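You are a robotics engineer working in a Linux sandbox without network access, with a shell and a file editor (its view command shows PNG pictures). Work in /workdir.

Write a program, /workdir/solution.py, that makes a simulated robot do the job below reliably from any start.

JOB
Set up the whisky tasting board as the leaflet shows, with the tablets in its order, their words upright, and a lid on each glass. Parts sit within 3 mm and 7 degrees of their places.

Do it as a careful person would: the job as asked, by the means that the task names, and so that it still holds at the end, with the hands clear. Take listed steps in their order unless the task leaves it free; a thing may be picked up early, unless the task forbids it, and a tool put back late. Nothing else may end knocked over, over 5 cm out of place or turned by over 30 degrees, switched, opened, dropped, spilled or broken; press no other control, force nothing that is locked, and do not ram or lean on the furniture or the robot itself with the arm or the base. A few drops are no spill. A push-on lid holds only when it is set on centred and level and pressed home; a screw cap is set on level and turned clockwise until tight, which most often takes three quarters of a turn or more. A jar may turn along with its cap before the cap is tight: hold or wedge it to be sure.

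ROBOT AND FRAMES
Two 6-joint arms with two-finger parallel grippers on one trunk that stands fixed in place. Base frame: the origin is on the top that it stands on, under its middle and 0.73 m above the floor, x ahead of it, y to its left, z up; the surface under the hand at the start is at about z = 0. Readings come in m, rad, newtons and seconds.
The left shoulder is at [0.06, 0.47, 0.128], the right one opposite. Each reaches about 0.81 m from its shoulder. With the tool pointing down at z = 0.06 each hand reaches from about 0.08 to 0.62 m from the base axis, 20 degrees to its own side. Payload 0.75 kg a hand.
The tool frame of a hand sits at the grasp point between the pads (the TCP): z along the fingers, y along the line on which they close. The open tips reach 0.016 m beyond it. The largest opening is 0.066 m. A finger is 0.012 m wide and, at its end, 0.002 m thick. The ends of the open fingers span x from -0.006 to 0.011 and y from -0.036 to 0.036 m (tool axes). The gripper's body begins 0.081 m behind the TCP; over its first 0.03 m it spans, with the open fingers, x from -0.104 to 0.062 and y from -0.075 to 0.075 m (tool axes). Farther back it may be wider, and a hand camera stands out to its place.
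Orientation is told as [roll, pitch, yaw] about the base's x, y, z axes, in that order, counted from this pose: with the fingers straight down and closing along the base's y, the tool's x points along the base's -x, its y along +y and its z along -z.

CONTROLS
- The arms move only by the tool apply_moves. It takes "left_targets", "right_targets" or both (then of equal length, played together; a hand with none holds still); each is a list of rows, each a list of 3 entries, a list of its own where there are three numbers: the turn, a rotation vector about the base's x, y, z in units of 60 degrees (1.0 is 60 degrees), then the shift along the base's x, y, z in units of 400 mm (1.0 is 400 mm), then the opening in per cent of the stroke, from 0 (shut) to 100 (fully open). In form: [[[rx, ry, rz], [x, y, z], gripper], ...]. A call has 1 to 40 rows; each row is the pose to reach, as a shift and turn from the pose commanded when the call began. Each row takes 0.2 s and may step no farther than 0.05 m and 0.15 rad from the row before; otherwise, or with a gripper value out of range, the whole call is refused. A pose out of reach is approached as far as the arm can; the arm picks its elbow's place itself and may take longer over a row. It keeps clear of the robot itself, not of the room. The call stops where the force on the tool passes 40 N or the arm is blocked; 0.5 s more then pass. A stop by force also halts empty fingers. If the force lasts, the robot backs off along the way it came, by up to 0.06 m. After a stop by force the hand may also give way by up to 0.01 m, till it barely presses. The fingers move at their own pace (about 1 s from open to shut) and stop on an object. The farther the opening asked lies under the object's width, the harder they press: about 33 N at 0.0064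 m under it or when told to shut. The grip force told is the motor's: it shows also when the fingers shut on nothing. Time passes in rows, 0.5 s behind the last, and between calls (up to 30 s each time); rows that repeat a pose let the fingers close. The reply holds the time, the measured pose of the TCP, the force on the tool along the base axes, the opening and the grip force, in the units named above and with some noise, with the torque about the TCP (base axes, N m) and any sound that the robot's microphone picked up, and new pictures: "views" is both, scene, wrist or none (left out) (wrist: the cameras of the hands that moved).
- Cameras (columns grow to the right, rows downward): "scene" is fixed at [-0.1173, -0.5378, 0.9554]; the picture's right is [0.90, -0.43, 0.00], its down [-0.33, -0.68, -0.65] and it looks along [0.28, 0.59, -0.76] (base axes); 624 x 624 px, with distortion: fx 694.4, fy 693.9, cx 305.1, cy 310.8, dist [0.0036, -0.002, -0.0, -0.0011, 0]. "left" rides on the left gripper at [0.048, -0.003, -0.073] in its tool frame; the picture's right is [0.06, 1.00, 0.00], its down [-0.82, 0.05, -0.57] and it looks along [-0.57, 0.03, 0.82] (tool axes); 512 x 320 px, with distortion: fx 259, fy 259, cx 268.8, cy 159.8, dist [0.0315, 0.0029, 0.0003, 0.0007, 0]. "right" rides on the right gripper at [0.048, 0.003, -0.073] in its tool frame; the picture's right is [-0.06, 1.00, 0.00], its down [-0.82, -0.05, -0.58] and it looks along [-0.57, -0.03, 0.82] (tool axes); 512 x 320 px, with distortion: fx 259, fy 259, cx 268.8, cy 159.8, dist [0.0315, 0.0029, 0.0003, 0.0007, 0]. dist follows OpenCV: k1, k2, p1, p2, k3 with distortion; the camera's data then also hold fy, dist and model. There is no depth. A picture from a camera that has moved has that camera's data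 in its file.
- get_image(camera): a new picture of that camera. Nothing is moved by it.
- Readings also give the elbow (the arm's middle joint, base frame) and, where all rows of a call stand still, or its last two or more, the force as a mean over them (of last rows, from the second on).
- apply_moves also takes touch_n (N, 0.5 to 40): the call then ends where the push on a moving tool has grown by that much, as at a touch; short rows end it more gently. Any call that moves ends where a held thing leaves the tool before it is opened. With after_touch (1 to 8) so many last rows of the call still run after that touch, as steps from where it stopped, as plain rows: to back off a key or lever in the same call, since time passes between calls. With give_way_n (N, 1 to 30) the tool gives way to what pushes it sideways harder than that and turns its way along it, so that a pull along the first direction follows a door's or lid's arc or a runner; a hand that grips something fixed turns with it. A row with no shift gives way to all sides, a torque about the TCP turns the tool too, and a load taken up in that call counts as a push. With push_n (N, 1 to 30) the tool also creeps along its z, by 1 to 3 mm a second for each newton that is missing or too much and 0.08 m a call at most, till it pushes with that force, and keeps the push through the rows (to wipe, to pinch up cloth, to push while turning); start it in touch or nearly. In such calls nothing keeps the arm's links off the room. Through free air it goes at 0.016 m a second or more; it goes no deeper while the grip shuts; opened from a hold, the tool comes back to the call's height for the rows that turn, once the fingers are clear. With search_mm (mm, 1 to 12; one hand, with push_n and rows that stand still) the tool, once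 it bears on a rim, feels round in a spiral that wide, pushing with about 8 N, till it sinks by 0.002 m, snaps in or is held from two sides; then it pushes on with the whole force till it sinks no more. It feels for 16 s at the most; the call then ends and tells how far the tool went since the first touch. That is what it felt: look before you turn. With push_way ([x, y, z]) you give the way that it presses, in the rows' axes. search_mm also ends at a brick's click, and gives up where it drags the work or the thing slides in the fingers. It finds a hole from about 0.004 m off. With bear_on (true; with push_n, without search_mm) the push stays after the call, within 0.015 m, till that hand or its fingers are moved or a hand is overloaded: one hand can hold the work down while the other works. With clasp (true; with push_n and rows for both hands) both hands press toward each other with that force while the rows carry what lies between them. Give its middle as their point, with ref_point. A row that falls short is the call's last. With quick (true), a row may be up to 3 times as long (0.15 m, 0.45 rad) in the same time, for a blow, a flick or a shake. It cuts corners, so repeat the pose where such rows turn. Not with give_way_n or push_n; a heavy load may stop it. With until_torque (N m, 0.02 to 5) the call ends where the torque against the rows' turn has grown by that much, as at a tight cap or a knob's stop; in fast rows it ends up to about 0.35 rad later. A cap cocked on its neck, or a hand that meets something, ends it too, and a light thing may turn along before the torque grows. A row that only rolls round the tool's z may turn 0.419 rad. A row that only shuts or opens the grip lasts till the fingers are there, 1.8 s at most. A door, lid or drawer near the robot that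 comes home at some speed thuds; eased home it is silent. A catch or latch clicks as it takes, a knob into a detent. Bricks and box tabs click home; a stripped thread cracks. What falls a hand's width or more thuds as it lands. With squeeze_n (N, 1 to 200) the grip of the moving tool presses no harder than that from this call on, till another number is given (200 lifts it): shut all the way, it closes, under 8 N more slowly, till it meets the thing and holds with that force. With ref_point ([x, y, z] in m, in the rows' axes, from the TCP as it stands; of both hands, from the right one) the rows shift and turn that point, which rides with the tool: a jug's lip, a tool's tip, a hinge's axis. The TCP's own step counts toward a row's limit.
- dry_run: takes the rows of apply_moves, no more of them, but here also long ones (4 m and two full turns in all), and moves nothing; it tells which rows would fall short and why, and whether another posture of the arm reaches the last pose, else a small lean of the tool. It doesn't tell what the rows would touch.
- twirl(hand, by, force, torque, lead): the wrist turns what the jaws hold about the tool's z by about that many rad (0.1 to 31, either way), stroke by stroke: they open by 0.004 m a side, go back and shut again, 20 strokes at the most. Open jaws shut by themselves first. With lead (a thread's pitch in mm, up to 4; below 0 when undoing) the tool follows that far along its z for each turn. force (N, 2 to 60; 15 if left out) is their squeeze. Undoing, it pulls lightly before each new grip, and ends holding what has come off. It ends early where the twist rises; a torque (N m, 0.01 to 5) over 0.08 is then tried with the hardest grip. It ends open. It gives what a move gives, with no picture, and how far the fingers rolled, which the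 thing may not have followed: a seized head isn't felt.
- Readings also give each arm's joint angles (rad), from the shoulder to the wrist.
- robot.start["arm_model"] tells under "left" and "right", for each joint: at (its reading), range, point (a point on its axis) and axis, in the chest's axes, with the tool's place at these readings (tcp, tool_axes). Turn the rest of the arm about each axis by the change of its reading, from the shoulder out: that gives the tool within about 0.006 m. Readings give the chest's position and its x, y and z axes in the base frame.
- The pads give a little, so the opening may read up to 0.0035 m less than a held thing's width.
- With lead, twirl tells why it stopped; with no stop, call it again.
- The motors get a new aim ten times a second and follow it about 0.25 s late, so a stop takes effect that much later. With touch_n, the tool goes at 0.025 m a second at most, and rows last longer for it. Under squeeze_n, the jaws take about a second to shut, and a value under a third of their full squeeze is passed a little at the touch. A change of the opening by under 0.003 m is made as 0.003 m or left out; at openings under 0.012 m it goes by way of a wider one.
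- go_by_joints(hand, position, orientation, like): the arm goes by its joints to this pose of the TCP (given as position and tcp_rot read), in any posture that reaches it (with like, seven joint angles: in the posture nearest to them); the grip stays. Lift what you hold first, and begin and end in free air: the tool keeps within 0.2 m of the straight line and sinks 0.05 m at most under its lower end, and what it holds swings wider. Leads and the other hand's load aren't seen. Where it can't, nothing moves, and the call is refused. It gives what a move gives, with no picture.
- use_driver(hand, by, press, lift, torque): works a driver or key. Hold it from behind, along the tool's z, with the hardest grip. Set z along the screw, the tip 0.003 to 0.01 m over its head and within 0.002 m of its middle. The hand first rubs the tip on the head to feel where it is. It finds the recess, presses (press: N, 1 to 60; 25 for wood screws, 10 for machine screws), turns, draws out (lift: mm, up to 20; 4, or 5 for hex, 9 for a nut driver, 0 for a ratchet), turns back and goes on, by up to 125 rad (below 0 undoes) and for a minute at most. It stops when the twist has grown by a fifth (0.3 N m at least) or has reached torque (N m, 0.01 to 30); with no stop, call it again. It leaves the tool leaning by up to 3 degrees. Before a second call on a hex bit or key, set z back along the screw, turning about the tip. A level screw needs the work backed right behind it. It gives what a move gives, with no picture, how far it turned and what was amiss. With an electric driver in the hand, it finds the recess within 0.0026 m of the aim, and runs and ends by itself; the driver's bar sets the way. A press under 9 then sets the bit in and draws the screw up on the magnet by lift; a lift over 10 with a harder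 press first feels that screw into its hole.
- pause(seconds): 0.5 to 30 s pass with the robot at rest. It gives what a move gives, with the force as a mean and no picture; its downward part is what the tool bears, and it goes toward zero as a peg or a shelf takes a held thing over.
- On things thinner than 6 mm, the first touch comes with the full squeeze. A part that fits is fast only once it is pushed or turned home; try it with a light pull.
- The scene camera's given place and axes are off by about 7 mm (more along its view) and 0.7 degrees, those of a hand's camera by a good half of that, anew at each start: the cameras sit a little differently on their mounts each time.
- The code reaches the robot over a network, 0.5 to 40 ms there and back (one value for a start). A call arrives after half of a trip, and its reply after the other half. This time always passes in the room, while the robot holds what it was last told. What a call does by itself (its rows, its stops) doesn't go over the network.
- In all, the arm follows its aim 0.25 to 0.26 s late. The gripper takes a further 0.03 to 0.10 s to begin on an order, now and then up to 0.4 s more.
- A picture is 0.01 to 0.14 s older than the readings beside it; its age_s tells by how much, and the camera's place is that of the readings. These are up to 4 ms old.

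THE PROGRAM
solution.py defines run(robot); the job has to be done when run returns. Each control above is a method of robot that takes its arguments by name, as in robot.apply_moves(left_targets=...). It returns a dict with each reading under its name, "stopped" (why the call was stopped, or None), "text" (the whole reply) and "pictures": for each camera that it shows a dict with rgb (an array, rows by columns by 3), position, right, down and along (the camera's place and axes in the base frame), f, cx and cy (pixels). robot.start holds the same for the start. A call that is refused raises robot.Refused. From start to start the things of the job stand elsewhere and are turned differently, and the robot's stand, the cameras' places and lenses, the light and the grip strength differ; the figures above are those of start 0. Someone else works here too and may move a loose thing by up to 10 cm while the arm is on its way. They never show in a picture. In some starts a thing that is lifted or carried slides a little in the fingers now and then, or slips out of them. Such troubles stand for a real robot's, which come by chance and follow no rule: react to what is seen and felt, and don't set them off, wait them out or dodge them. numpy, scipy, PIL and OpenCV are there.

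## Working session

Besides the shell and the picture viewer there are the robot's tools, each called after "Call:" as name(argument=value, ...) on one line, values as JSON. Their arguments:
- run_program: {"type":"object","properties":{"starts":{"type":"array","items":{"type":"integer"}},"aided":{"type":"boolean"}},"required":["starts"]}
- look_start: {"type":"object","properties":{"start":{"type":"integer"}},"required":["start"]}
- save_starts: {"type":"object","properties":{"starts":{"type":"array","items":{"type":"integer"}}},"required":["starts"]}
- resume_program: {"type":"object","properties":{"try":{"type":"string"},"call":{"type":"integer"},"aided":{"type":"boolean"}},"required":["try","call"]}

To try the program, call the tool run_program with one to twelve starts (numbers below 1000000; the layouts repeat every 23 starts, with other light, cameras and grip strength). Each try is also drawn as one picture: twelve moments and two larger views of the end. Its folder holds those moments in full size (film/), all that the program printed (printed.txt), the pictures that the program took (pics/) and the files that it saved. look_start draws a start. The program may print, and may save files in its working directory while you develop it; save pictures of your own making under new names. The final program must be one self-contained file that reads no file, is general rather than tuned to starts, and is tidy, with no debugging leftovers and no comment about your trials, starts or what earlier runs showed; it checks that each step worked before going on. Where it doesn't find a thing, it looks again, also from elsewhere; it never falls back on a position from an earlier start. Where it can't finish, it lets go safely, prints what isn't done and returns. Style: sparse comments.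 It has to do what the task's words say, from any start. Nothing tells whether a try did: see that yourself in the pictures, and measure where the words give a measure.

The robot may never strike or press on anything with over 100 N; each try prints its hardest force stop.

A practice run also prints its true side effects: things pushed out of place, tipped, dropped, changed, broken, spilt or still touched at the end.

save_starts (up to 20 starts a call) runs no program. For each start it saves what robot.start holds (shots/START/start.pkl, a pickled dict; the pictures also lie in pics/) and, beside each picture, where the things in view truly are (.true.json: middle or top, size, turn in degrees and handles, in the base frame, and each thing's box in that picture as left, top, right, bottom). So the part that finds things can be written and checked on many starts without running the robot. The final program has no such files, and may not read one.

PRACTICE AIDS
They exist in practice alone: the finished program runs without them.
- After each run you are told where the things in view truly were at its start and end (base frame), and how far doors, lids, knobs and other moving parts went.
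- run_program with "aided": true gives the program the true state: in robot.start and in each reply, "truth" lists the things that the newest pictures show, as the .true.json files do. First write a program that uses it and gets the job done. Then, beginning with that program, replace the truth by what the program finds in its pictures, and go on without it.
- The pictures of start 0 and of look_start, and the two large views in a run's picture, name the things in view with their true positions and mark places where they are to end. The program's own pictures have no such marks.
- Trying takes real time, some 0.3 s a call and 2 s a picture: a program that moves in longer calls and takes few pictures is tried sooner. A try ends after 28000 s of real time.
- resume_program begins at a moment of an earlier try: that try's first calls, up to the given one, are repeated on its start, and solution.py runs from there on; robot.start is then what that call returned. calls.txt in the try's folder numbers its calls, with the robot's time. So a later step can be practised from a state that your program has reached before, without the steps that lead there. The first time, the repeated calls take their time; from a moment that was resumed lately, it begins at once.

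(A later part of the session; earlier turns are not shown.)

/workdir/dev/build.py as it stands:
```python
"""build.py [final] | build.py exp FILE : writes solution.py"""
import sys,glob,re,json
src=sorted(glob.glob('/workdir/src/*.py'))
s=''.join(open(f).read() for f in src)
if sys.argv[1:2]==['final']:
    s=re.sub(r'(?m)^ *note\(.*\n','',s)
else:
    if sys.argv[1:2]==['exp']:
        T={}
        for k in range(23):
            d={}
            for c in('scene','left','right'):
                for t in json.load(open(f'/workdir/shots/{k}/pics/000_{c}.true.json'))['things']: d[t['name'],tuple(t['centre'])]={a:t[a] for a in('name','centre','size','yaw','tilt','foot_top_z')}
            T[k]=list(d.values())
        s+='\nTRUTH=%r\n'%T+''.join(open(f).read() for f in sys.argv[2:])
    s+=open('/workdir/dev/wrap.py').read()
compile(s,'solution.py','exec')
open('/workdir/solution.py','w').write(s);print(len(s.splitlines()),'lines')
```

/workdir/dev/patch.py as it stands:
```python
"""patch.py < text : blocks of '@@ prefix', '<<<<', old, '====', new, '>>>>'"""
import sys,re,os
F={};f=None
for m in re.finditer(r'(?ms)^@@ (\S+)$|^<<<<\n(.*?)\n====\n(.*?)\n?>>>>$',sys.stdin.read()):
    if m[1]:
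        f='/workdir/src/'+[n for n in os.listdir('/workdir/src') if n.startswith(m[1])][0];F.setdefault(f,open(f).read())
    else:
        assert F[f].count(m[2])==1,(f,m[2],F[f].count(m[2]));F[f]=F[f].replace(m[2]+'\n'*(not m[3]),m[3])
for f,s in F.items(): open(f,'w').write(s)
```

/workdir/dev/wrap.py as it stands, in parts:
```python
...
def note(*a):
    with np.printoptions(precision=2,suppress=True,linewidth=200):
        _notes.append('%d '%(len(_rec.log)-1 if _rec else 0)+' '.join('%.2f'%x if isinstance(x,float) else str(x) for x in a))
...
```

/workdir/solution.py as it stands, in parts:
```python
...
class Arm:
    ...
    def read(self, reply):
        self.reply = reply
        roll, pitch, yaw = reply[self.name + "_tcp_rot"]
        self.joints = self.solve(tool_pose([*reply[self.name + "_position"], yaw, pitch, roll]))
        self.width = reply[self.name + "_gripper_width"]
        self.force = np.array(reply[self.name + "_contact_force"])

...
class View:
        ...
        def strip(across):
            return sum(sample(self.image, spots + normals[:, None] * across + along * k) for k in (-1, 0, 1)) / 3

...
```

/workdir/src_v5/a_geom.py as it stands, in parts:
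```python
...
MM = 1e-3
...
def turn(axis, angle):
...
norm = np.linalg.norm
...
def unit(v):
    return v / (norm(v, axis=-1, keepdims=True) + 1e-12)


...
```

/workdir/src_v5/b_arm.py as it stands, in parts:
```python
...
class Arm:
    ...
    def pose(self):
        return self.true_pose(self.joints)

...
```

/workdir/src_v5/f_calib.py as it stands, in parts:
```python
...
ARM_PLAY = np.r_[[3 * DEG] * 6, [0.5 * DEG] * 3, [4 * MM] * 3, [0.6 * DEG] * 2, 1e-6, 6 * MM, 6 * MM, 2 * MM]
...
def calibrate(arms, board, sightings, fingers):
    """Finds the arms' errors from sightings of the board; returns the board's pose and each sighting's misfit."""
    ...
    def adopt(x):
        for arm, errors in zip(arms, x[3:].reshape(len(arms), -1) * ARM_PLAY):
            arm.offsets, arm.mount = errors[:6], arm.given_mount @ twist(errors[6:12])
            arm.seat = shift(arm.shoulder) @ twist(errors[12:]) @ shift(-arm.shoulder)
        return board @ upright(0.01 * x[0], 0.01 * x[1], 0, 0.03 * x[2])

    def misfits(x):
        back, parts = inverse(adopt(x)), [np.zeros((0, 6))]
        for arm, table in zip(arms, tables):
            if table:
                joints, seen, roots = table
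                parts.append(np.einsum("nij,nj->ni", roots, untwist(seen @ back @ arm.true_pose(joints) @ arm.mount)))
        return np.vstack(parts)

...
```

```bash
cd /workdir && cat src/g_scene.py src/j_lookout.py
```

```text
# ---------------------------------------------------------------- finding things

TINTS = {"yellow": (0.1, -1), "red": (1, 0.05), "blue": (-0.2, 1)}
NEUTRAL_HUE = np.array([0.08, -0.25])
RESTING_PLAY = (0.2, 0.2, 6, 4, 4, 1.5)
FALLEN_PLAY = (5, 5, 6, 4, 4, 4)
RACK_FLOOR = 5 * MM


def learn_table(views):
    """Takes the commonest hue that each camera sees before the robot for the table's."""
    points = grid(np.arange(0.1, 0.5, 0.01), np.arange(-0.2, 0.5, 0.01), [0])[None]
    for arm in {view.arm for view in views}:
        seen = [colours_at(view, points, 0.55) for view in views if view.arm is arm]
        arm.table_hue = np.median(hues(np.vstack([colours[shown] for colours, shown in seen])), 0)


def is_table(view, colours):
    return norm(hues(colours) - view.arm.table_hue, axis=-1) < 0.13


def is_paper(view, colours):
    red, blue = np.moveaxis(hues(colours) - view.arm.table_hue, -1, 0)
    return (blue > 0.08) & (red < 0.25) & (colours[..., 1] > 110)


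def is_brass(pose, views):
    """Whether a lid in this pose shows its colour or its glare. But for this, the rim of a bare glass would pass for a lid."""
    dull = total = 0
    for view in views:
        colours, shown = colours_at(view, carry(pose, np.stack([circle(14, 8, 12), circle(19, 8, 12)]) * MM))
        blue = (hues(colours) - view.arm.table_hue)[..., 1]
        dull += (shown & (blue > -0.35) & (blue < 0.2) & (colours[..., 1] < 205)).sum()
        total += shown.sum()
    return dull <= 0.55 * total


def has_tint(colours, tint):
    cast = hues(colours) - NEUTRAL_HUE
    return (cast @ unit(np.array(TINTS[tint])) > np.maximum(0.22, 0.92 * norm(cast, axis=-1))) & (colours.max(-1) > 45)


def steep_views(views, point, count=8):
    """The views that show a point best: from above and from near."""
    merits = []
    for view in views:
        seen = carry(inverse(view.pose), point[None])
        steepness = (view.pose[2, 3] - point[2]) / norm(seen)
        merits.append((seen[0, 2] > 0.02 and steepness > 0.55 and view.shows(view.pixels(seen))[0]) * steepness ** 2 / norm(seen))
    return [views[i] for i in np.argsort(merits)[::-1][:count] if merits[i] > 0]


def scan(shapes, views, area, stride=1):
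    """For cells of an area, how well the best of some outlines, each in its pose, matches there, and which that is."""
    scores, picks = np.zeros(area.shape), np.zeros(area.shape, int)
    outline, pose = shapes[0]
    height, size = middle_of(outline, pose)[2], 4 + 10 * stride
    for i, j in grid(range(0, area.shape[0], size), range(0, area.shape[1], size)):
        tile = np.s_[i:i + size:stride, j:j + size:stride]
        cells = MAP_XY[tile][area[tile]]
        if len(cells):
            middle = cells.mean(0)
            moves = shift(np.c_[cells - middle, np.zeros(len(cells))])
            near = steep_views(views, np.r_[middle, height], 10 - 2 * stride)
            results = [match(outline, upright(*middle) @ pose, moves, near, 1 + stride) for outline, pose in shapes]
            results = np.array([total / (sight + 0.15 * len(near) + 0.3) for total, sight in results])
            scores[tile][area[tile]], picks[tile][area[tile]] = results.max(0), results.argmax(0)
    return scores, picks


def middle_of(outline, pose):
    return carry(pose, outline.seen_from(inverse(pose)[:3, 2])[0]).mean(0)


def headings(count, span=2 * np.pi):
    return [upright(0, 0, 0, yaw) for yaw in np.arange(count) * span / count]


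def settle_fit(outline, pose, views, play=RESTING_PLAY, spreads=(3, 2, 1.5, 1, 1)):
    middle = middle_of(outline, pose)
    return fit(outline, pose, steep_views(views, middle), play, shift(middle), spreads)


def find_spin(kind, pose, views):
    """Turns a thing about its own axis till it matches best."""
    if not kind.heading:
        return pose
    near, nudges = steep_views(views, middle_of(kind.outline, pose)), shift(grid(*[[-CELL, 0, CELL]] * 2, [0]))
    return max((pose @ T for T in headings(36)), key=lambda T: match(kind.outline, T, nudges, near, 2)[0].max())


def find_upright(kind, views, area, count, floor):
    """Poses of round things that stand on a floor of this height, or a little askew."""
    scores, _ = scan([(kind.body, shift(Z * floor))], views, area)
    poses = []
    for cell in peaks(scores, 0.04, count + 2):
        if scores[cell] < 0.38:
            break
        found = settle_fit(kind.outline, find_spin(kind, upright(*MAP_XY[cell], floor), views), views)
        askew = settle_fit(kind.outline, found.pose, views, FALLEN_PLAY, COARSE + (1, 1))
        note("found?", kind.name, MAP_XY[cell] / MM, floor, scores[cell], found.support, askew.support, tilt_of(askew.pose) / DEG)
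        if askew.support > found.support + 0.08 and tilt_of(askew.pose) > 4 * DEG:
            found = askew
        if scores[cell] + found.support > kind.proof:
            poses.append(found.pose)
    return poses[:count]


def find_fallen(kind, views, floors, tilts):
    """Poses of things that lie or lean in areas with floors of given heights, the surest first."""
    rests = [T @ kind.resting(tilt) for tilt in tilts for T in headings(int(30 * np.sin(tilt * DEG)) + 1)]
    finds = []
    for floor, area in floors:
        shapes = [(kind.outline_at(rest), raised(rest, floor)) for rest in rests]
        scores, picks = scan(shapes, views, area, 2)
        for cell in filter(scores.__getitem__, peaks(scores, 0.012, 20)):
            outline, rest = shapes[picks[cell]]
            found = settle_fit(outline, upright(*MAP_XY[cell]) @ rest, views, FALLEN_PLAY, (5, 4, 3, 2, 1.5, 1, 1))
            finds.append((found.support * found.count / (found.count + 50), found.pose))
    finds.sort(key=lambda find: -find[0])
    note("fallen?", kind.name, [(round(float(merit), 2), (pose[:3, 3] / MM).round().tolist(), round(tilt_of(pose) / DEG)) for merit, pose in finds[:4]])
    return [find_spin(kind, pose, views) for merit, pose in finds if merit > max(kind.least, 0.55)]


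def find_racked(tint, views, area):
    """The pose of the tablet of this tint, found by its top edge."""
    shares, counts = vote(views, RACK_FLOOR + Tablet.height, lambda view, colours: has_tint(colours, tint))
    scores, yaws = place_oblong(shares, (0.022, 0.004), 0.012, np.arange(0, 180, 6) * DEG)
    scores *= area * np.clip((counts - 1) / 4, 0, 1)
    for cell in peaks(scores, 0.03, 2):
        guesses = upright(*MAP_XY[cell], RACK_FLOOR, yaws[cell]) @ shift(grid([0], np.arange(-3, 4) * 2.5 * MM, [0]))
        fits = [settle_fit(Tablet.outline, guess, views, RESTING_PLAY[:5] + (0.05,)) for guess in guesses]
        found = max(fits, key=lambda found: found.closeness)
        note("tablet?", tint, MAP_XY[cell] / MM, scores[cell], found.support)
        if scores[cell] > 0.3 and found.support > 0.62:
            return [found.pose]
    return []


def find_leaflets(views, table):
    """Poses of the leaning sheets, found by their lower edges."""
    paper = vote(views, 0.0, is_paper)[0] - table
    ticks, yaws, scores = np.arange(-85, 86) * CELL, np.arange(-130, -49, 2) * DEG, []
    for yaw in yaws:
        along, back = (grid(ticks, ticks) @ turn(2, yaw)[:2, :2]).T.reshape(2, len(ticks), -1)
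        inside = (abs(along) < 0.21) & (back > 0) & (back < 0.025)
        around = (abs(along) < 0.24) & (back > -0.015) & (back < 0.025) & ~inside
        scores.append(cv2.filter2D(paper, -1, inside / inside.sum() - around / around.sum()))
    scores, yaws = np.max(scores, 0), yaws[np.argmax(scores, 0)]
    guesses = [upright(*MAP_XY[cell], 0, yaws[cell]) for cell in peaks(scores, 0.38, 3) if scores[cell] > 0.65]
    return [fit(LEAFLET, T, views, (0.2, 0.2, 3, 8, 8, 1), spreads=(6, 4, 3, 2, 1.5, 1)).pose for T in guesses]


def read_order(leaflet, views):
    """The tints of the tablets in the leaflet's picture of the finished board, or None."""
    points = carry(leaflet @ LEAN, LEAFLET_TABLETS[:, None] + grid(*[np.arange(-2, 3) * MM] * 2, [0]))
    seen = [colours for colours, shown in (colours_at(view, points, -1) for view in views) if shown.all()]
    if not seen:
        return None
    casts = hues(np.median(seen, (0, 2))) - NEUTRAL_HUE
    agreement = {order: min(unit(cast) @ unit(np.array(TINTS[tint])) * min(norm(cast) / 0.25, 1) for cast, tint in zip(casts, order))
                 for order in permutations(TINTS)}
    order = max(agreement, key=agreement.get)
    note("order", order, agreement[order], casts.ravel())
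    return order if agreement[order] > 0.6 else None


def find_obstacles(views, area):
    """Stacks of boxes round whatever hides the table in an area, up to where the table shows past it."""
    _, labels = cv2.connectedComponents(cv2.morphologyEx(np.uint8(area), cv2.MORPH_OPEN, np.ones((3, 3))))
    stacks = [[] for _ in range(labels.max())]
    for label, solids in enumerate(stacks, 1):
        cells = MAP_XY[labels == label]
        for height in (0.04, 0.07, 0.11, 0.15, 0.2):
            middle, size, angle = cv2.minAreaRect(np.float32(cells))
            solids.append(Solid(upright(*middle, 0, angle * DEG), 0, height + 0.005, CELL, np.array(size) / 2))
            note("obstacle", np.array(middle) / MM, np.array(size) / MM, height)
            seen = [(view, *colours_at(view, np.c_[cells, np.full(len(cells), height)][None])) for view in views]
            cells = cells[~np.any([shown & is_table(view, colours) for view, colours, shown in seen], 0)[0]]
            if len(cells) < 8:
                break
    return stacks


# ---------------------------------------------------------------- what is where

UNKNOWN = [block((-1, -1, 0), (1, 1, 0.14)), block((0.51, -1, 0), (1, 1, 0.27))]
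LID_SEAT = 118.5 * MM

Place = namedtuple("Place", "name kind tint local under")


def board_places(order, far_first):
    """The places on the board, in the leaflet's order of steps."""
    def local(kind, x, y):
        return upright(x * MM, y * MM, BOARD_TOP * MM - kind.depth)

    stations = STATIONS[::-1] if far_first else STATIONS
    tablets = [Place(tint + " tablet", Tablet, tint, local(Tablet, x, SLOT_ROW), None) for x, tint in zip(STATIONS, order)]
    glasses = [Place("glass %d" % (STATIONS.index(x) + 1), Glass, None, local(Glass, x, GLASS_ROW), None) for x in stations]
    lids = [Place("lid on " + glass.name, Lid, None, raised(glass.local, LID_SEAT), glass) for glass in glasses]
    return tablets + glasses + lids + [Place("jug", Jug, None, local(Jug, JUG_SPOT, 0), None)]


class Thing:
    """A part. While it is held at a site, grip is its pose in the tool's frame; once it sits on the board, place is where."""

    def __init__(self, kind, pose, tint=None):
        self.kind, self.pose, self.tint = kind, pose, tint
        self.name = "%s %s" % (tint, kind.name) if tint else kind.name
        self.site = self.grip = self.place = None
        self.bias = np.eye(4)

    @property
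    def middle(self):
        return carry(self.pose, Z[None] * self.kind.sites[0].waist)[0]

    @property
    def fallen(self):
        return tilt_of(self.pose) > 0.5

    @property
    def outline(self):
        return self.kind.outline_at(self.pose)

    def solids(self):
        return [solid.moved(self.pose) for solid in self.kind.solids]


class Scene:
    """The table with its walls, what stands on it for good, what was seen but not recognised, and the things of the job."""

    def __init__(self):
        self.back, self.left = 0.63, 0.57
        self.unknown, self.board = UNKNOWN, None
        self.fixed, self.obstacles, self.things, self.places = [], [], [], []

    def add(self, thing):
        self.things.append(thing)
        self.obstacles = [boxes for boxes in self.obstacles if gap(boxes[0].pose, thing.pose) > 25 * MM]

    def move_board(self, pose):
        pose = upright(*pose[:2, 3], 0, yaw_of(pose))
        for thing in self.things:
            if thing.place:
                thing.pose = pose @ inverse(self.board) @ thing.pose
        self.board = pose

    def goal(self, place):
        return self.board @ place.local

    def holder(self, place):
        return next((thing for thing in self.things if thing.place is place), None)

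    def open_places(self):
        return [place for place in self.places if not self.holder(place)]

    def lacking(self, kind, tint=None):
        wanted, known = ([(item.kind, item.tint) for item in items].count((kind, tint)) for items in (self.places, self.things))
        return wanted - known

    def complete(self):
        return len(self.things) == len(self.places)

    def mask(self, view, without=()):
        """Leaves the things out of a view."""
        for thing in self.things:
            if thing not in without:
                view.hide(np.vstack([solid.corners() for solid in thing.solids()]), 3)

    def board_solid(self):
        return Solid(self.board, 0, BOARD_TOP * MM, 0, (0.17, 0.056))

    def parts(self, without=()):
        return [solid for thing in self.things if thing not in without for solid in thing.solids()]

    def standing(self, without=()):
        return TRUNK + self.fixed + ([] if self.board is None else [self.board_solid()]) + self.parts(without)

    def solids(self, without=()):
        solids = sum(self.obstacles, self.standing(without)) + self.unknown + [block((-1, -1, -0.2), (1, 1, 0))]
        for inset, low, high in ((0.03, 0, 2), (0, 0.27, 0.35)):
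            solids += [block((self.back + inset, -1, low), (2, 1, high)), block((-1, self.left + inset, low), (1, 2, high))]
        return solids

    def free(self, margin, more=(), without=()):
        """The cells of the table that lie so far from all that stands on it."""
        inside = (MAP_XY < [self.back - margin, self.left - margin]).all(-1)
        return inside & cells_clear(self.standing(without) + list(more), margin)

    def over_board(self, margin):
        return ~cells_clear([self.board_solid()], margin)


def cells_clear(solids, margin):
    area = np.ones(MAP_XY.shape[:2], bool)
    for height in (0.01, 0.03, 0.08):
        points = grid(MAP_X, MAP_Y, [height])
        for solid in solids:
            area &= solid.distance(points).reshape(area.shape) > margin
    return area


# ---------------------------------------------------------------- keeping track

WORK_AREA = ((MAP_XY > [0, -0.28]) & (MAP_XY < [0.66, 0.62])).all(-1)


class Lookout(Hands):
    """Finds the things, and finds them again."""

    def calibrate(self, views):
        """Finds the board and, from it, the errors of both arms. Adds the views that this takes."""
        guesses = guess_board(views)
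        results = [sight_board(view, guesses, True) for view in views]
        flips = [flip for flip, _ in results]
        flip = int(flips.count(1) > flips.count(0))
        sightings = [seen for way, seen in results if way == flip]
        if len(sightings) < 2:
            raise Trouble("the board was not found")
        for arm in self.arms:
            more = self.look_at_board(arm, guesses[flip], 7)
            sightings += [sight_board(view, [guesses[flip]], True)[1] for view in more]
            views += more
        fingers = [sight_fingers([view for view in views if view.arm is arm]) for arm in self.arms]
        board, _ = calibrate(self.arms, guesses[flip], [s for s in sightings if s], fingers)
        for view in views:
            view.place()
        sightings = [sight_board(view, [board], False)[1] for view in views]
        self.scene.board, misfits = calibrate(self.arms, board, [s for s in sightings if s], fingers)
        note("misfits", len(misfits), np.percentile(misfits, [50, 90, 100]))
        for view in views:
            view.place()

    def read_leaflet(self, views):
        """Finds the table's walls and the leaflets, and reads the order of the tablets."""
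        scene = self.scene
        learn_table(views)
        table = vote(views, 0.0, is_table)[0]
        leaflets = find_leaflets(views, table)
        order = next(filter(None, (read_order(leaflet, views) for leaflet in leaflets)), None)
        if order is None:
            raise Trouble("the leaflet could not be read")
        scene.back, scene.left = MAP_X[(table > 0.5).sum(1) > 10].max(), MAP_Y[(table > 0.5).sum(0) > 30].max()
        scene.fixed = [solid.moved(leaflet) for leaflet in leaflets for solid in LEAFLET_SOLIDS]
        scene.places = board_places(order, scene.board[1, 0] < 0)
        self.leaflet_line = min(leaflet[0, 3] for leaflet in leaflets)

    def survey(self):
        """Looks round till the board, the leaflet and all parts are found."""
        scene, views = self.scene, []
        for last in (False, False, True):
            views += self.look_round()
            try:
                if scene.board is None:
                    self.calibrate(views)
                if not scene.places:
                    self.read_leaflet(views)
            except Trouble:
                if last:
                    raise
                continue
            self.find_missing(views)
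            if scene.complete():
                break
        table, counts = vote(views, 0.0, is_table)
        before = (MAP_XY[..., 0] > 0.03) & (MAP_XY[..., 0] < self.leaflet_line)
        scene.obstacles = find_obstacles(views, self.free(12 * MM) & (counts > 1) & (table < 0.3) & before)
        scene.unknown = []
        note("STATE", dump(self))

    def free(self, margin, without=()):
        return self.scene.free(margin, [solid for arm in self.arms for solid in arm.base], without)

    def find_missing(self, views):
        scene, (_, counts) = self.scene, vote(views, 0.0, is_table)
        seen = WORK_AREA & (counts > 1)
        for tint in TINTS:
            for pose in find_racked(tint, views, seen) if scene.lacking(Tablet, tint) else []:
                scene.add(Thing(Tablet, pose, tint))
                scene.fixed.append(Solid(pose, -RACK_FLOOR, 0.01, 0, (0.036, 0.016)))

        def admit(kind, poses):
            for pose in poses:
                alone = all(gap(pose, thing.pose) > 25 * MM for thing in scene.things if thing.kind is kind)
                alone &= gaps_at(scene.parts(), pose[None], kind.balls)[0] > -10 * MM
                if scene.lacking(kind) and alone and (kind is not Lid or is_brass(pose, steep_views(views, pose[:3, 3]))):
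                    scene.add(Thing(kind, pose))

        for floor, area in ((0, self.free(8 * MM)), (BOARD_TOP * MM, scene.over_board(0) & cells_clear(scene.parts(), 8 * MM))):
            for kind in filter(scene.lacking, (Glass, Lid, Jug)):
                admit(kind, find_upright(kind, views, area & seen, scene.lacking(kind), floor))
        for glass in [thing for thing in scene.things if thing.kind is Glass and thing.place and scene.lacking(Lid)]:
            admit(Lid, find_fallen(Lid, views, [(glass.pose[2, 3] + LID_SEAT, ~cells_clear(glass.solids(), 0))], Lid.falls))
        for kind in filter(scene.lacking, (Glass, Lid, Jug)):
            alike = [solid for thing in scene.things if thing.kind in (kind, Glass) for solid in thing.solids()]
            area, bare = seen & (counts > 2) & cells_clear(alike, 14 * MM) & self.free(-12 * MM), self.free(22 * MM)
            floors = [(0, area & bare), (0, area & ~bare), (19 * MM, area & scene.over_board(0.05))]
            admit(kind, find_fallen(kind, views, floors[:1], kind.lying[:1]))
            if scene.lacking(kind):
                admit(kind, find_fallen(kind, views, floors, kind.falls))

    def refit(self, thing, views, leeway=0.0):
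        """Corrects the pose of a resting thing; tells whether it shows there."""
        fits = [fit(thing.outline, thing.pose, views, (0.3, 0.3, 3, 3, 3, 1), shift(thing.middle), spreads) for spreads in (FINE, COARSE)]
        found = fits[int(fits[1].support > fits[0].support + 0.05)]
        note("refit", thing.name, [round(float(f.support), 2) for f in fits], found.count, delta(thing.pose, found.pose), mark(views[0], thing.outline, found.pose) if views else "")
        if thing.kind is Lid and len(views) > 1 and not is_brass(found.pose, views):
            return False
        if found.support > thing.kind.least:
            thing.pose = found.pose
        return found.support > thing.kind.least - leeway

    def settle(self, thing, place, board, play=6 * MM):
        """Counts a thing as placed if it shows in the place; the hole then fixes it better than sight does."""
        local = inverse(board) @ thing.pose
        goal = min(turned_alike(thing.kind, place.local), key=lambda T: abs(wrap(yaw_of(T) - yaw_of(local))))
        error = abs(untwist(inverse(goal) @ local))
        note("PLACED", thing.name, delta(board @ goal, thing.pose))
        thing.place = None
        if norm(error[3:5]) < play and error[5] < 6 * MM and norm(error[:3 if thing.kind.heading else 2]) < 5 * DEG:
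            thing.pose, thing.place = self.scene.board @ goal, place

    def follow_board(self, views):
        """Finds the board anew if it does not show where it was; tells whether it is known now."""
        def fitted(guess):
            return fit(BOARD_OUTLINE, guess, views, (0.1, 0.1, 4, 10, 10, 0.5), spreads=COARSE)

        views = [view.copy() for view in views]
        for view in views:
            self.scene.mask(view)
        found = fitted(self.scene.board)
        note("board again", found.support, found.count, delta(self.scene.board, found.pose))
        if found.count < 150:
            return True
        if found.support < 0.65:
            found = max(found, *map(fitted, guess_board(views)), key=lambda found: found.support)
        if found.support > 0.55:
            self.scene.move_board(found.pose)
        return found.support > 0.55

    def look_again(self, spot):
        """Checks what is where, first round a spot, then everywhere till nothing is missing."""
        scene = self.scene
        for attempt in range(3):
            if attempt == 0:
                arm = min(self.arms, key=lambda arm: norm(arm.shoulder[:2] - spot[:2]))
                views = self.look_over(arm, spot * [1, 1, 0] + grid(*[np.arange(-0.12, 0.13, 0.03)] * 2, [0, 0.125]), 7)
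            else:
                views = self.look_round()
            if not self.follow_board(views):
                continue
            for thing in list(scene.things):
                near = steep_views(views, thing.middle)
                if len(near) > 1 and not thing.place and (thing.fallen or not self.refit(thing, near, 0.05)):
                    scene.things.remove(thing)
            for place in scene.open_places():
                thing = Thing(place.kind, scene.goal(place), place.tint)
                near = steep_views(views, thing.middle)
                if len(near) > 1 and scene.lacking(place.kind, place.tint) and self.refit(thing, near, -0.12):
                    scene.things.append(thing)
                    self.settle(thing, place, scene.board)
            self.find_missing(views)
            note("STATE", dump(self))
            if scene.complete():
                return

    def inspect(self):
        """Looks whether the parts still sit in their places. A glass is vouched for by its lid."""
        scene = self.scene
        things = [thing for thing in scene.things if thing.kind is not Glass]
        self.focus = scene.board[:3, 3]
        arm = min(self.arms, key=lambda arm: norm(arm.shoulder - self.focus))
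        views = self.look_over(arm, np.array([thing.middle for thing in things]), 6, (0.22, 0.33))
        if not self.follow_board(views):
            raise Trouble("the board is not where it was")
        for thing in things:
            near = steep_views(views, thing.middle, 4)
            if near and not self.refit(thing, near, 0.05):
                scene.things.remove(thing)
            else:
                self.settle(thing, thing.place, scene.board, 3.5 * MM)
        if not scene.complete():
            raise Trouble("a part has left its place")
```

```bash
cd /workdir && ls runs/025_start114; grep -h " foot " runs/02[45]*/notes.txt | awk '{print}' | sed 's/  */ /g' | cut -d' ' -f3- | tr '\n' ';' | cut -c1-2500; python3 -c "import pyflakes" 2>&1; python3 -c "import pylint" 2>&1
```

```text
calls.txt
film
film.png
log00.pkl
log01.pkl
log02.pkl
log03.pkl
log04.pkl
log05.pkl
log06.pkl
marks.pkl
notes.txt
pics
printed.txt
solution.py
47 [-0.6 1. 0. ] 1.4706581;45 [0.2 0.2 0. ] 1.6425827;47 [0.4 0.2 0. ] 1.4293804;51 [-0.2 0.2 0. ] 1.6597029;51 [0.4 0.4 0. ] 1.5670818;53 [-0.4 0.2 0. ] 1.4353354;72 [-1.8 -0.2 0. ] 1.6955069;50 [-0.2 2.4 0. ] 1.6729641;50 [ 0.2 -0.4 0. ] 1.6964209;45 [0.4 0.2 0. ] 1.559943;51 [-0.2 0.2 0. ] 1.574245;50 [-0.2 0.4 0. ] 1.5349233;48 [0.4 0.2 0. ] 1.4464787;52 [-0.4 0. 0. ] 1.3015006;46 [0.6 0.4 0. ] 1.3451796;73 [-2.2 2.4 0. ] 1.2971377;50 [-0.2 -0.2 0. ] 1.4915328;46 [-0.2 0.2 0. ] 1.5353562;45 [-0.4 -0.2 0. ] 1.5726575;57 [-0.6 0.2 0. ] 1.7083322;57 [0.4 0.6 0. ] 1.5798059;58 [-0.4 -0.6 0. ] 1.562533;56 [-2.6 -2.4 0. ] 1.4808667;56 [0.2 0.4 0. ] 1.5356507;58 [-2.8 -2.8 0. ] 1.409512;83 [-1.2 -0.6 0. ] 1.6307983;51 [0. 0.6 0. ] 1.7509646;58 [-0.6 0. 0. ] 1.6592413;84 [-0.6 1.2 0. ] 1.561659;49 [-1.4 0.6 0. ] 1.4932871;50 [-0.2 1.2 0.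 ] 1.5499936;49 [0.2 0.4 0. ] 1.556875;48 [0. 0.6 0. ] 1.5553824;57 [0. 0.8 0. ] 1.6326143;58 [-0.2 0.4 0. ] 1.6189216;74 [-1.6 2. 0. ] 1.3253882;84 [-1.2 -0.8 0. ] 1.6149251;58 [1. 1.8 0. ] 1.5159011;
Traceback (most recent call last):
  File "<string>", line 1, in <module>
    import pyflakes
ModuleNotFoundError: No module named 'pyflakes'
Traceback (most recent call last):
  File "<string>", line 1, in <module>
    import pylint
ModuleNotFoundError: No module named 'pylint'
```

```bash
cd /workdir && python3 dev/patch.py <<'E'
@@ k_
<<<<
            nudge = 1.1 * MM * (-unit(swing) if norm(swing) > 1 * MM else turn(2, 2.4 * misses) @ X * (misses > 0))
====
            way = -unit(swing) if norm(swing) > 1 * MM else turn(2, 2.4 * misses) @ X * (misses > 0)
            nudge = (1.1 + 0.2 * misses) * MM * way
>>>>
@@ j_
<<<<
        board, _ = calibrate(self.arms, guesses[flip], [s for s in sightings if s], fingers)
====
        board = calibrate(self.arms, guesses[flip], [s for s in sightings if s], fingers)
>>>>
<<<<
        self.scene.board, misfits = calibrate(self.arms, board, [s for s in sightings if s], fingers)
        note("misfits", len(misfits), np.percentile(misfits, [50, 90, 100]))
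====
        self.scene.board = calibrate(self.arms, board, [s for s in sightings if s], fingers)
>>>>
E
cat src/f_calib.py | sed -n 60,135p
```

```text
        for arm, table in zip(arms, tables):
            if table:
                joints, seen, roots = table
                parts.append(np.einsum("nij,nj->ni", roots, untwist(seen @ back @ arm.true_pose(joints) @ arm.mount)))
        return np.vstack(parts)

    def residuals(x):
        misfit = misfits(x)
        size = norm(misfit, axis=1, keepdims=True) + 1e-9
        tips = [0.5 * s.root @ untwist(s.seen @ s.arm.mount) for s in fingers if s]
        return np.concatenate([(misfit * np.sqrt(6 * (np.hypot(size, 3) - 3)) / size).ravel(), *tips, x[3:]])

    x = least_squares(residuals, np.zeros(3 + len(arms) * len(ARM_PLAY)), max_nfev=40).x
    sizes = dict(zip(map(id, sum(groups, [])), norm(misfits(x), axis=1)))
    return adopt(x), np.array([sizes[id(s)] for s in sightings])


# ---------------------------------------------------------------- maps of the table

CELL = 3 * MM
MAP_X, MAP_Y = np.arange(-0.06, 0.78, CELL), np.arange(-0.62, 0.72, CELL)
MAP_XY = grid(MAP_X, MAP_Y).reshape(len(MAP_X), len(MAP_Y), 2)


def colours_at(view, points, steepness=0.0):
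    """The colours that a view shows at the points, and where it shows them at least so steeply."""
    seen = carry(np.float32(inverse(view.pose)), np.float32(points))
    uv = view.pixels(seen)
    shown = view.shows(uv) & (seen[..., 2] > 0.02) & (view.pose[2, 3] - points[..., 2] > steepness * norm(seen, axis=-1))
    return sample(view.image, uv), shown


def vote(views, height, test):
    """For each cell at this height, the share of the views in which its colour passes the test, and their number."""
    points = np.dstack([MAP_XY, np.full(MAP_XY.shape[:2], height)])
    votes, counts = np.zeros((2,) + points.shape[:2], np.float32)
    for view in views:
        colours, shown = colours_at(view, points, 0.55)
        votes += shown * test(view, colours)
        counts += shown
    return votes / (counts + 0.5), counts


def peaks(scores, spacing, count):
    """The highest cells of a map that lie at least so far apart."""
    scores, found = scores.copy(), []
    for _ in range(count):
        found.append(np.unravel_index(scores.argmax(), scores.shape))
        scores[norm(MAP_XY - MAP_XY[found[-1]], axis=-1) < spacing] = -np.inf
    return found


def is_wood(view, colours):
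    red, blue = np.moveaxis(hues(colours), -1, 0)
    return (red > 0.17) & (red < 0.5) & (blue < -0.3) & (colours[..., 0] > 70)


def place_oblong(shares, half, margin, yaws):
    """Where a map is high within an oblong and low in a margin round it: the score and the yaw for each cell."""
    reach = int(norm(np.add(half, margin)) / CELL) + 1
    ticks = np.arange(-reach, reach + 1) * CELL
    scores = []
    for yaw in yaws:
        along, across = abs(grid(ticks, ticks) @ turn(2, yaw)[:2, :2]).T.reshape(2, len(ticks), -1)
        inside = (along < half[0]) & (across < half[1])
        around = (along < half[0] + margin) & (across < half[1] + margin) & ~inside
        scores.append(cv2.filter2D(shares, -1, inside / inside.sum() - around / around.sum()))
    return np.max(scores, 0), yaws[np.argmax(scores, 0)]


def guess_board(views):
    """The pose of the wooden oblong of the board's size, both ways round."""
    scores, yaws = place_oblong(vote(views, BOARD_TOP * MM, is_wood)[0], (0.17, 0.056), 0.03, np.arange(0, 180, 4) * DEG)
    cell = peaks(scores, 0, 1)[0]
    note("board guess", scores[cell], MAP_XY[cell], yaws[cell])
    return [upright(*MAP_XY[cell], 0, yaws[cell] + flip) for flip in (0, np.pi)]
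```

```bash
cd /workdir && python3 dev/patch.py <<'E'
@@ f_
<<<<
    x = least_squares(residuals, np.zeros(3 + len(arms) * len(ARM_PLAY)), max_nfev=40).x
    sizes = dict(zip(map(id, sum(groups, [])), norm(misfits(x), axis=1)))
    return adopt(x), np.array([sizes[id(s)] for s in sightings])
====
    return adopt(least_squares(residuals, np.zeros(3 + len(arms) * len(ARM_PLAY)), max_nfev=40).x)
>>>>
@@ l_
<<<<
                if troubles > 10:
                    raise
====
                if troubles > 10:
                    raise
                print("Looking again, since %s." % trouble)
>>>>
E
sed -n 1,58p src/f_calib.py
cat > dev/lint.py <<'E'
import ast,re,collections
s=open('/workdir/solution.py').read();t=ast.parse(s)
loads=collections.Counter([n.id for n in ast.walk(t) if isinstance(n,ast.Name) and isinstance(n.ctx,ast.Load)]+[n.attr for n in ast.walk(t) if isinstance(n,ast.Attribute) and isinstance(n.ctx,ast.Load)])
for n in ast.walk(t):
    if isinstance(n,(ast.FunctionDef,ast.ClassDef)) and not loads[n.name] and not n.name.startswith('__'): print('unused def',n.name)
    if isinstance(n,ast.Attribute) and isinstance(n.ctx,ast.Store) and not loads[n.attr]: print('unused attr',n.attr,n.lineno)
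    if isinstance(n,ast.Name) and isinstance(n.ctx,ast.Store) and not loads[n.id] and n.id!='_': print('unused name',n.id,n.lineno)
    if isinstance(n,ast.alias) and not loads[n.asname or n.name]: print('unused import',n.name)
    if isinstance(n,ast.FunctionDef):
        L={m.id for m in ast.walk(n) if isinstance(m,ast.Name) and isinstance(m.ctx,ast.Load)}
        S={m.id for m in ast.walk(n) if isinstance(m,ast.Name) and isinstance(m.ctx,ast.Store)}|{a.arg for a in n.args.args}|{m.name for m in ast.walk(n) if isinstance(m,ast.ExceptHandler) and m.name}
        for v in S-L-{'_','self','cls'}: print('unused local',n.name,v)
L=s.splitlines();print('long',[(i+1,len(l)) for i,l in enumerate(L) if len(l)>136],'blank runs',len(re.findall(r'\n{4,}',s)),'trailing',sum(l!=l.rstrip() for l in L))
print([l.strip() for l in L if re.search(r'\b(note|mark|delta|dump|truth|open)\(',l)])
E
python3 dev/build.py final && python3 dev/lint.py
```

```text
# ---------------------------------------------------------------- calibration

# Joint offsets, camera mount and seat of an arm: how far each may be off.
ARM_PLAY = np.r_[[3 * DEG] * 6, [0.5 * DEG] * 3, [4 * MM] * 3, [0.6 * DEG] * 2, 1e-6, 6 * MM, 6 * MM, 2 * MM]
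MODEL_NOISE = np.diag(np.repeat([0.03 * DEG, 0.15 * MM], 3) ** 2)

Sighting = namedtuple("Sighting", "arm joints seen root")


def sighting(view, found):
    """Where a fit about the camera puts a thing in the camera's frame, and how surely."""
    root = np.linalg.cholesky(inverse(inverse(found.weight + 100 * np.eye(6)) + MODEL_NOISE)).T
    return Sighting(view.arm, view.joints, inverse(view.pose) @ found.pose, root)


def sight_board(view, guesses, roughly):
    """Fits the board in one view. Roughly placed cameras are first turned till the outline matches."""
    fits = []
    for guess in guesses:
        if roughly:
            angles = np.arange(-8, 8.1) * DEG
            turns = grid(angles, angles, np.arange(-6, 7, 2) * DEG, [0], [0], [0])
            moves = view.pose @ twist(turns) @ inverse(view.pose)
            guess = moves[match(BOARD_OUTLINE, guess, moves, [view], 2, 120)[0].argmax()] @ guess
        spreads = (5, 4, 3, 2, 1.5, 1, 1) if roughly else (3, 2, 1.5, 1, 1)
        fits.append(fit(BOARD_OUTLINE, guess, [view], (4, 4, 4, 15, 15, 15), view.pose, spreads))
    best = max(range(len(fits)), key=lambda i: fits[i].support * fits[i].count)
    found = fits[best]
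    return (best, sighting(view, found)) if found.support > 0.75 and found.count > 120 else (None, None)


def sight_fingers(views):
    """Fits the open fingers in the mean of several views, in which all else blurs away."""
    view = views[0].copy()
    view.image, view.free = np.mean([v.image for v in views], 0), np.ones_like(view.free)
    outline = fingers_outline(np.mean([v.width for v in views]))
    offsets = np.arange(-10, 10.1) * MM
    moves = view.tool @ shift(grid(offsets, offsets, offsets[::2])) @ inverse(view.tool)
    guess = moves[match(outline, view.tool, moves, [view], 2)[0].argmax()] @ view.tool
    found = fit(outline, guess, [view], (0.7, 0.7, 0.7, 5, 5, 5), view.pose, (5, 4, 3, 2, 1.5, 1, 1))
    note("fingers", view.arm.name, found.support, found.count)
    return sighting(view, found) if found.support > 0.7 else None


def calibrate(arms, board, sightings, fingers):
    """Finds the arms' errors from sightings of the board; returns the board's pose and each sighting's misfit."""
    groups = [[s for s in sightings if s.arm is arm] for arm in arms]
    tables = [[np.array(column) for column in list(zip(*group))[1:]] for group in groups]

    def adopt(x):
        for arm, errors in zip(arms, x[3:].reshape(len(arms), -1) * ARM_PLAY):
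            arm.offsets, arm.mount = errors[:6], arm.given_mount @ twist(errors[6:12])
            arm.seat = shift(arm.shoulder) @ twist(errors[12:]) @ shift(-arm.shoulder)
        return board @ upright(0.01 * x[0], 0.01 * x[1], 0, 0.03 * x[2])

    def misfits(x):
2095 lines
unused local is_wood view
unused local route attempt
long [(1603, 138), (1987, 137)] blank runs 1 trailing 0
[]
```

```bash
cd /workdir && python3 dev/patch.py <<'E'
@@ f_
<<<<
returns the board's pose and each sighting's misfit."""
====
returns the board's pose."""
>>>>
@@ c_
<<<<
        for attempt in range(14):
====
        for _ in range(14):
>>>>
E
python3 - <<'E'
s=open('/workdir/src/b_arm.py').read().rstrip('\n')+'\n';open('/workdir/src/b_arm.py','w').write(s)
E
python3 dev/build.py final && python3 dev/lint.py; cp solution.py tmp/final_v6.py; cp -r src src_v6; python3 -c "
for s in (200,202,204,205,207,209,211,213,216,220,221,222): print(s,s%23,end='; ')"
```

```text
2093 lines
unused local is_wood view
long [(1601, 138), (1985, 137)] blank runs 0 trailing 0
[]
200 16; 202 18; 204 20; 205 21; 207 0; 209 2; 211 4; 213 6; 216 9; 220 13; 221 14; 222 15; 
```

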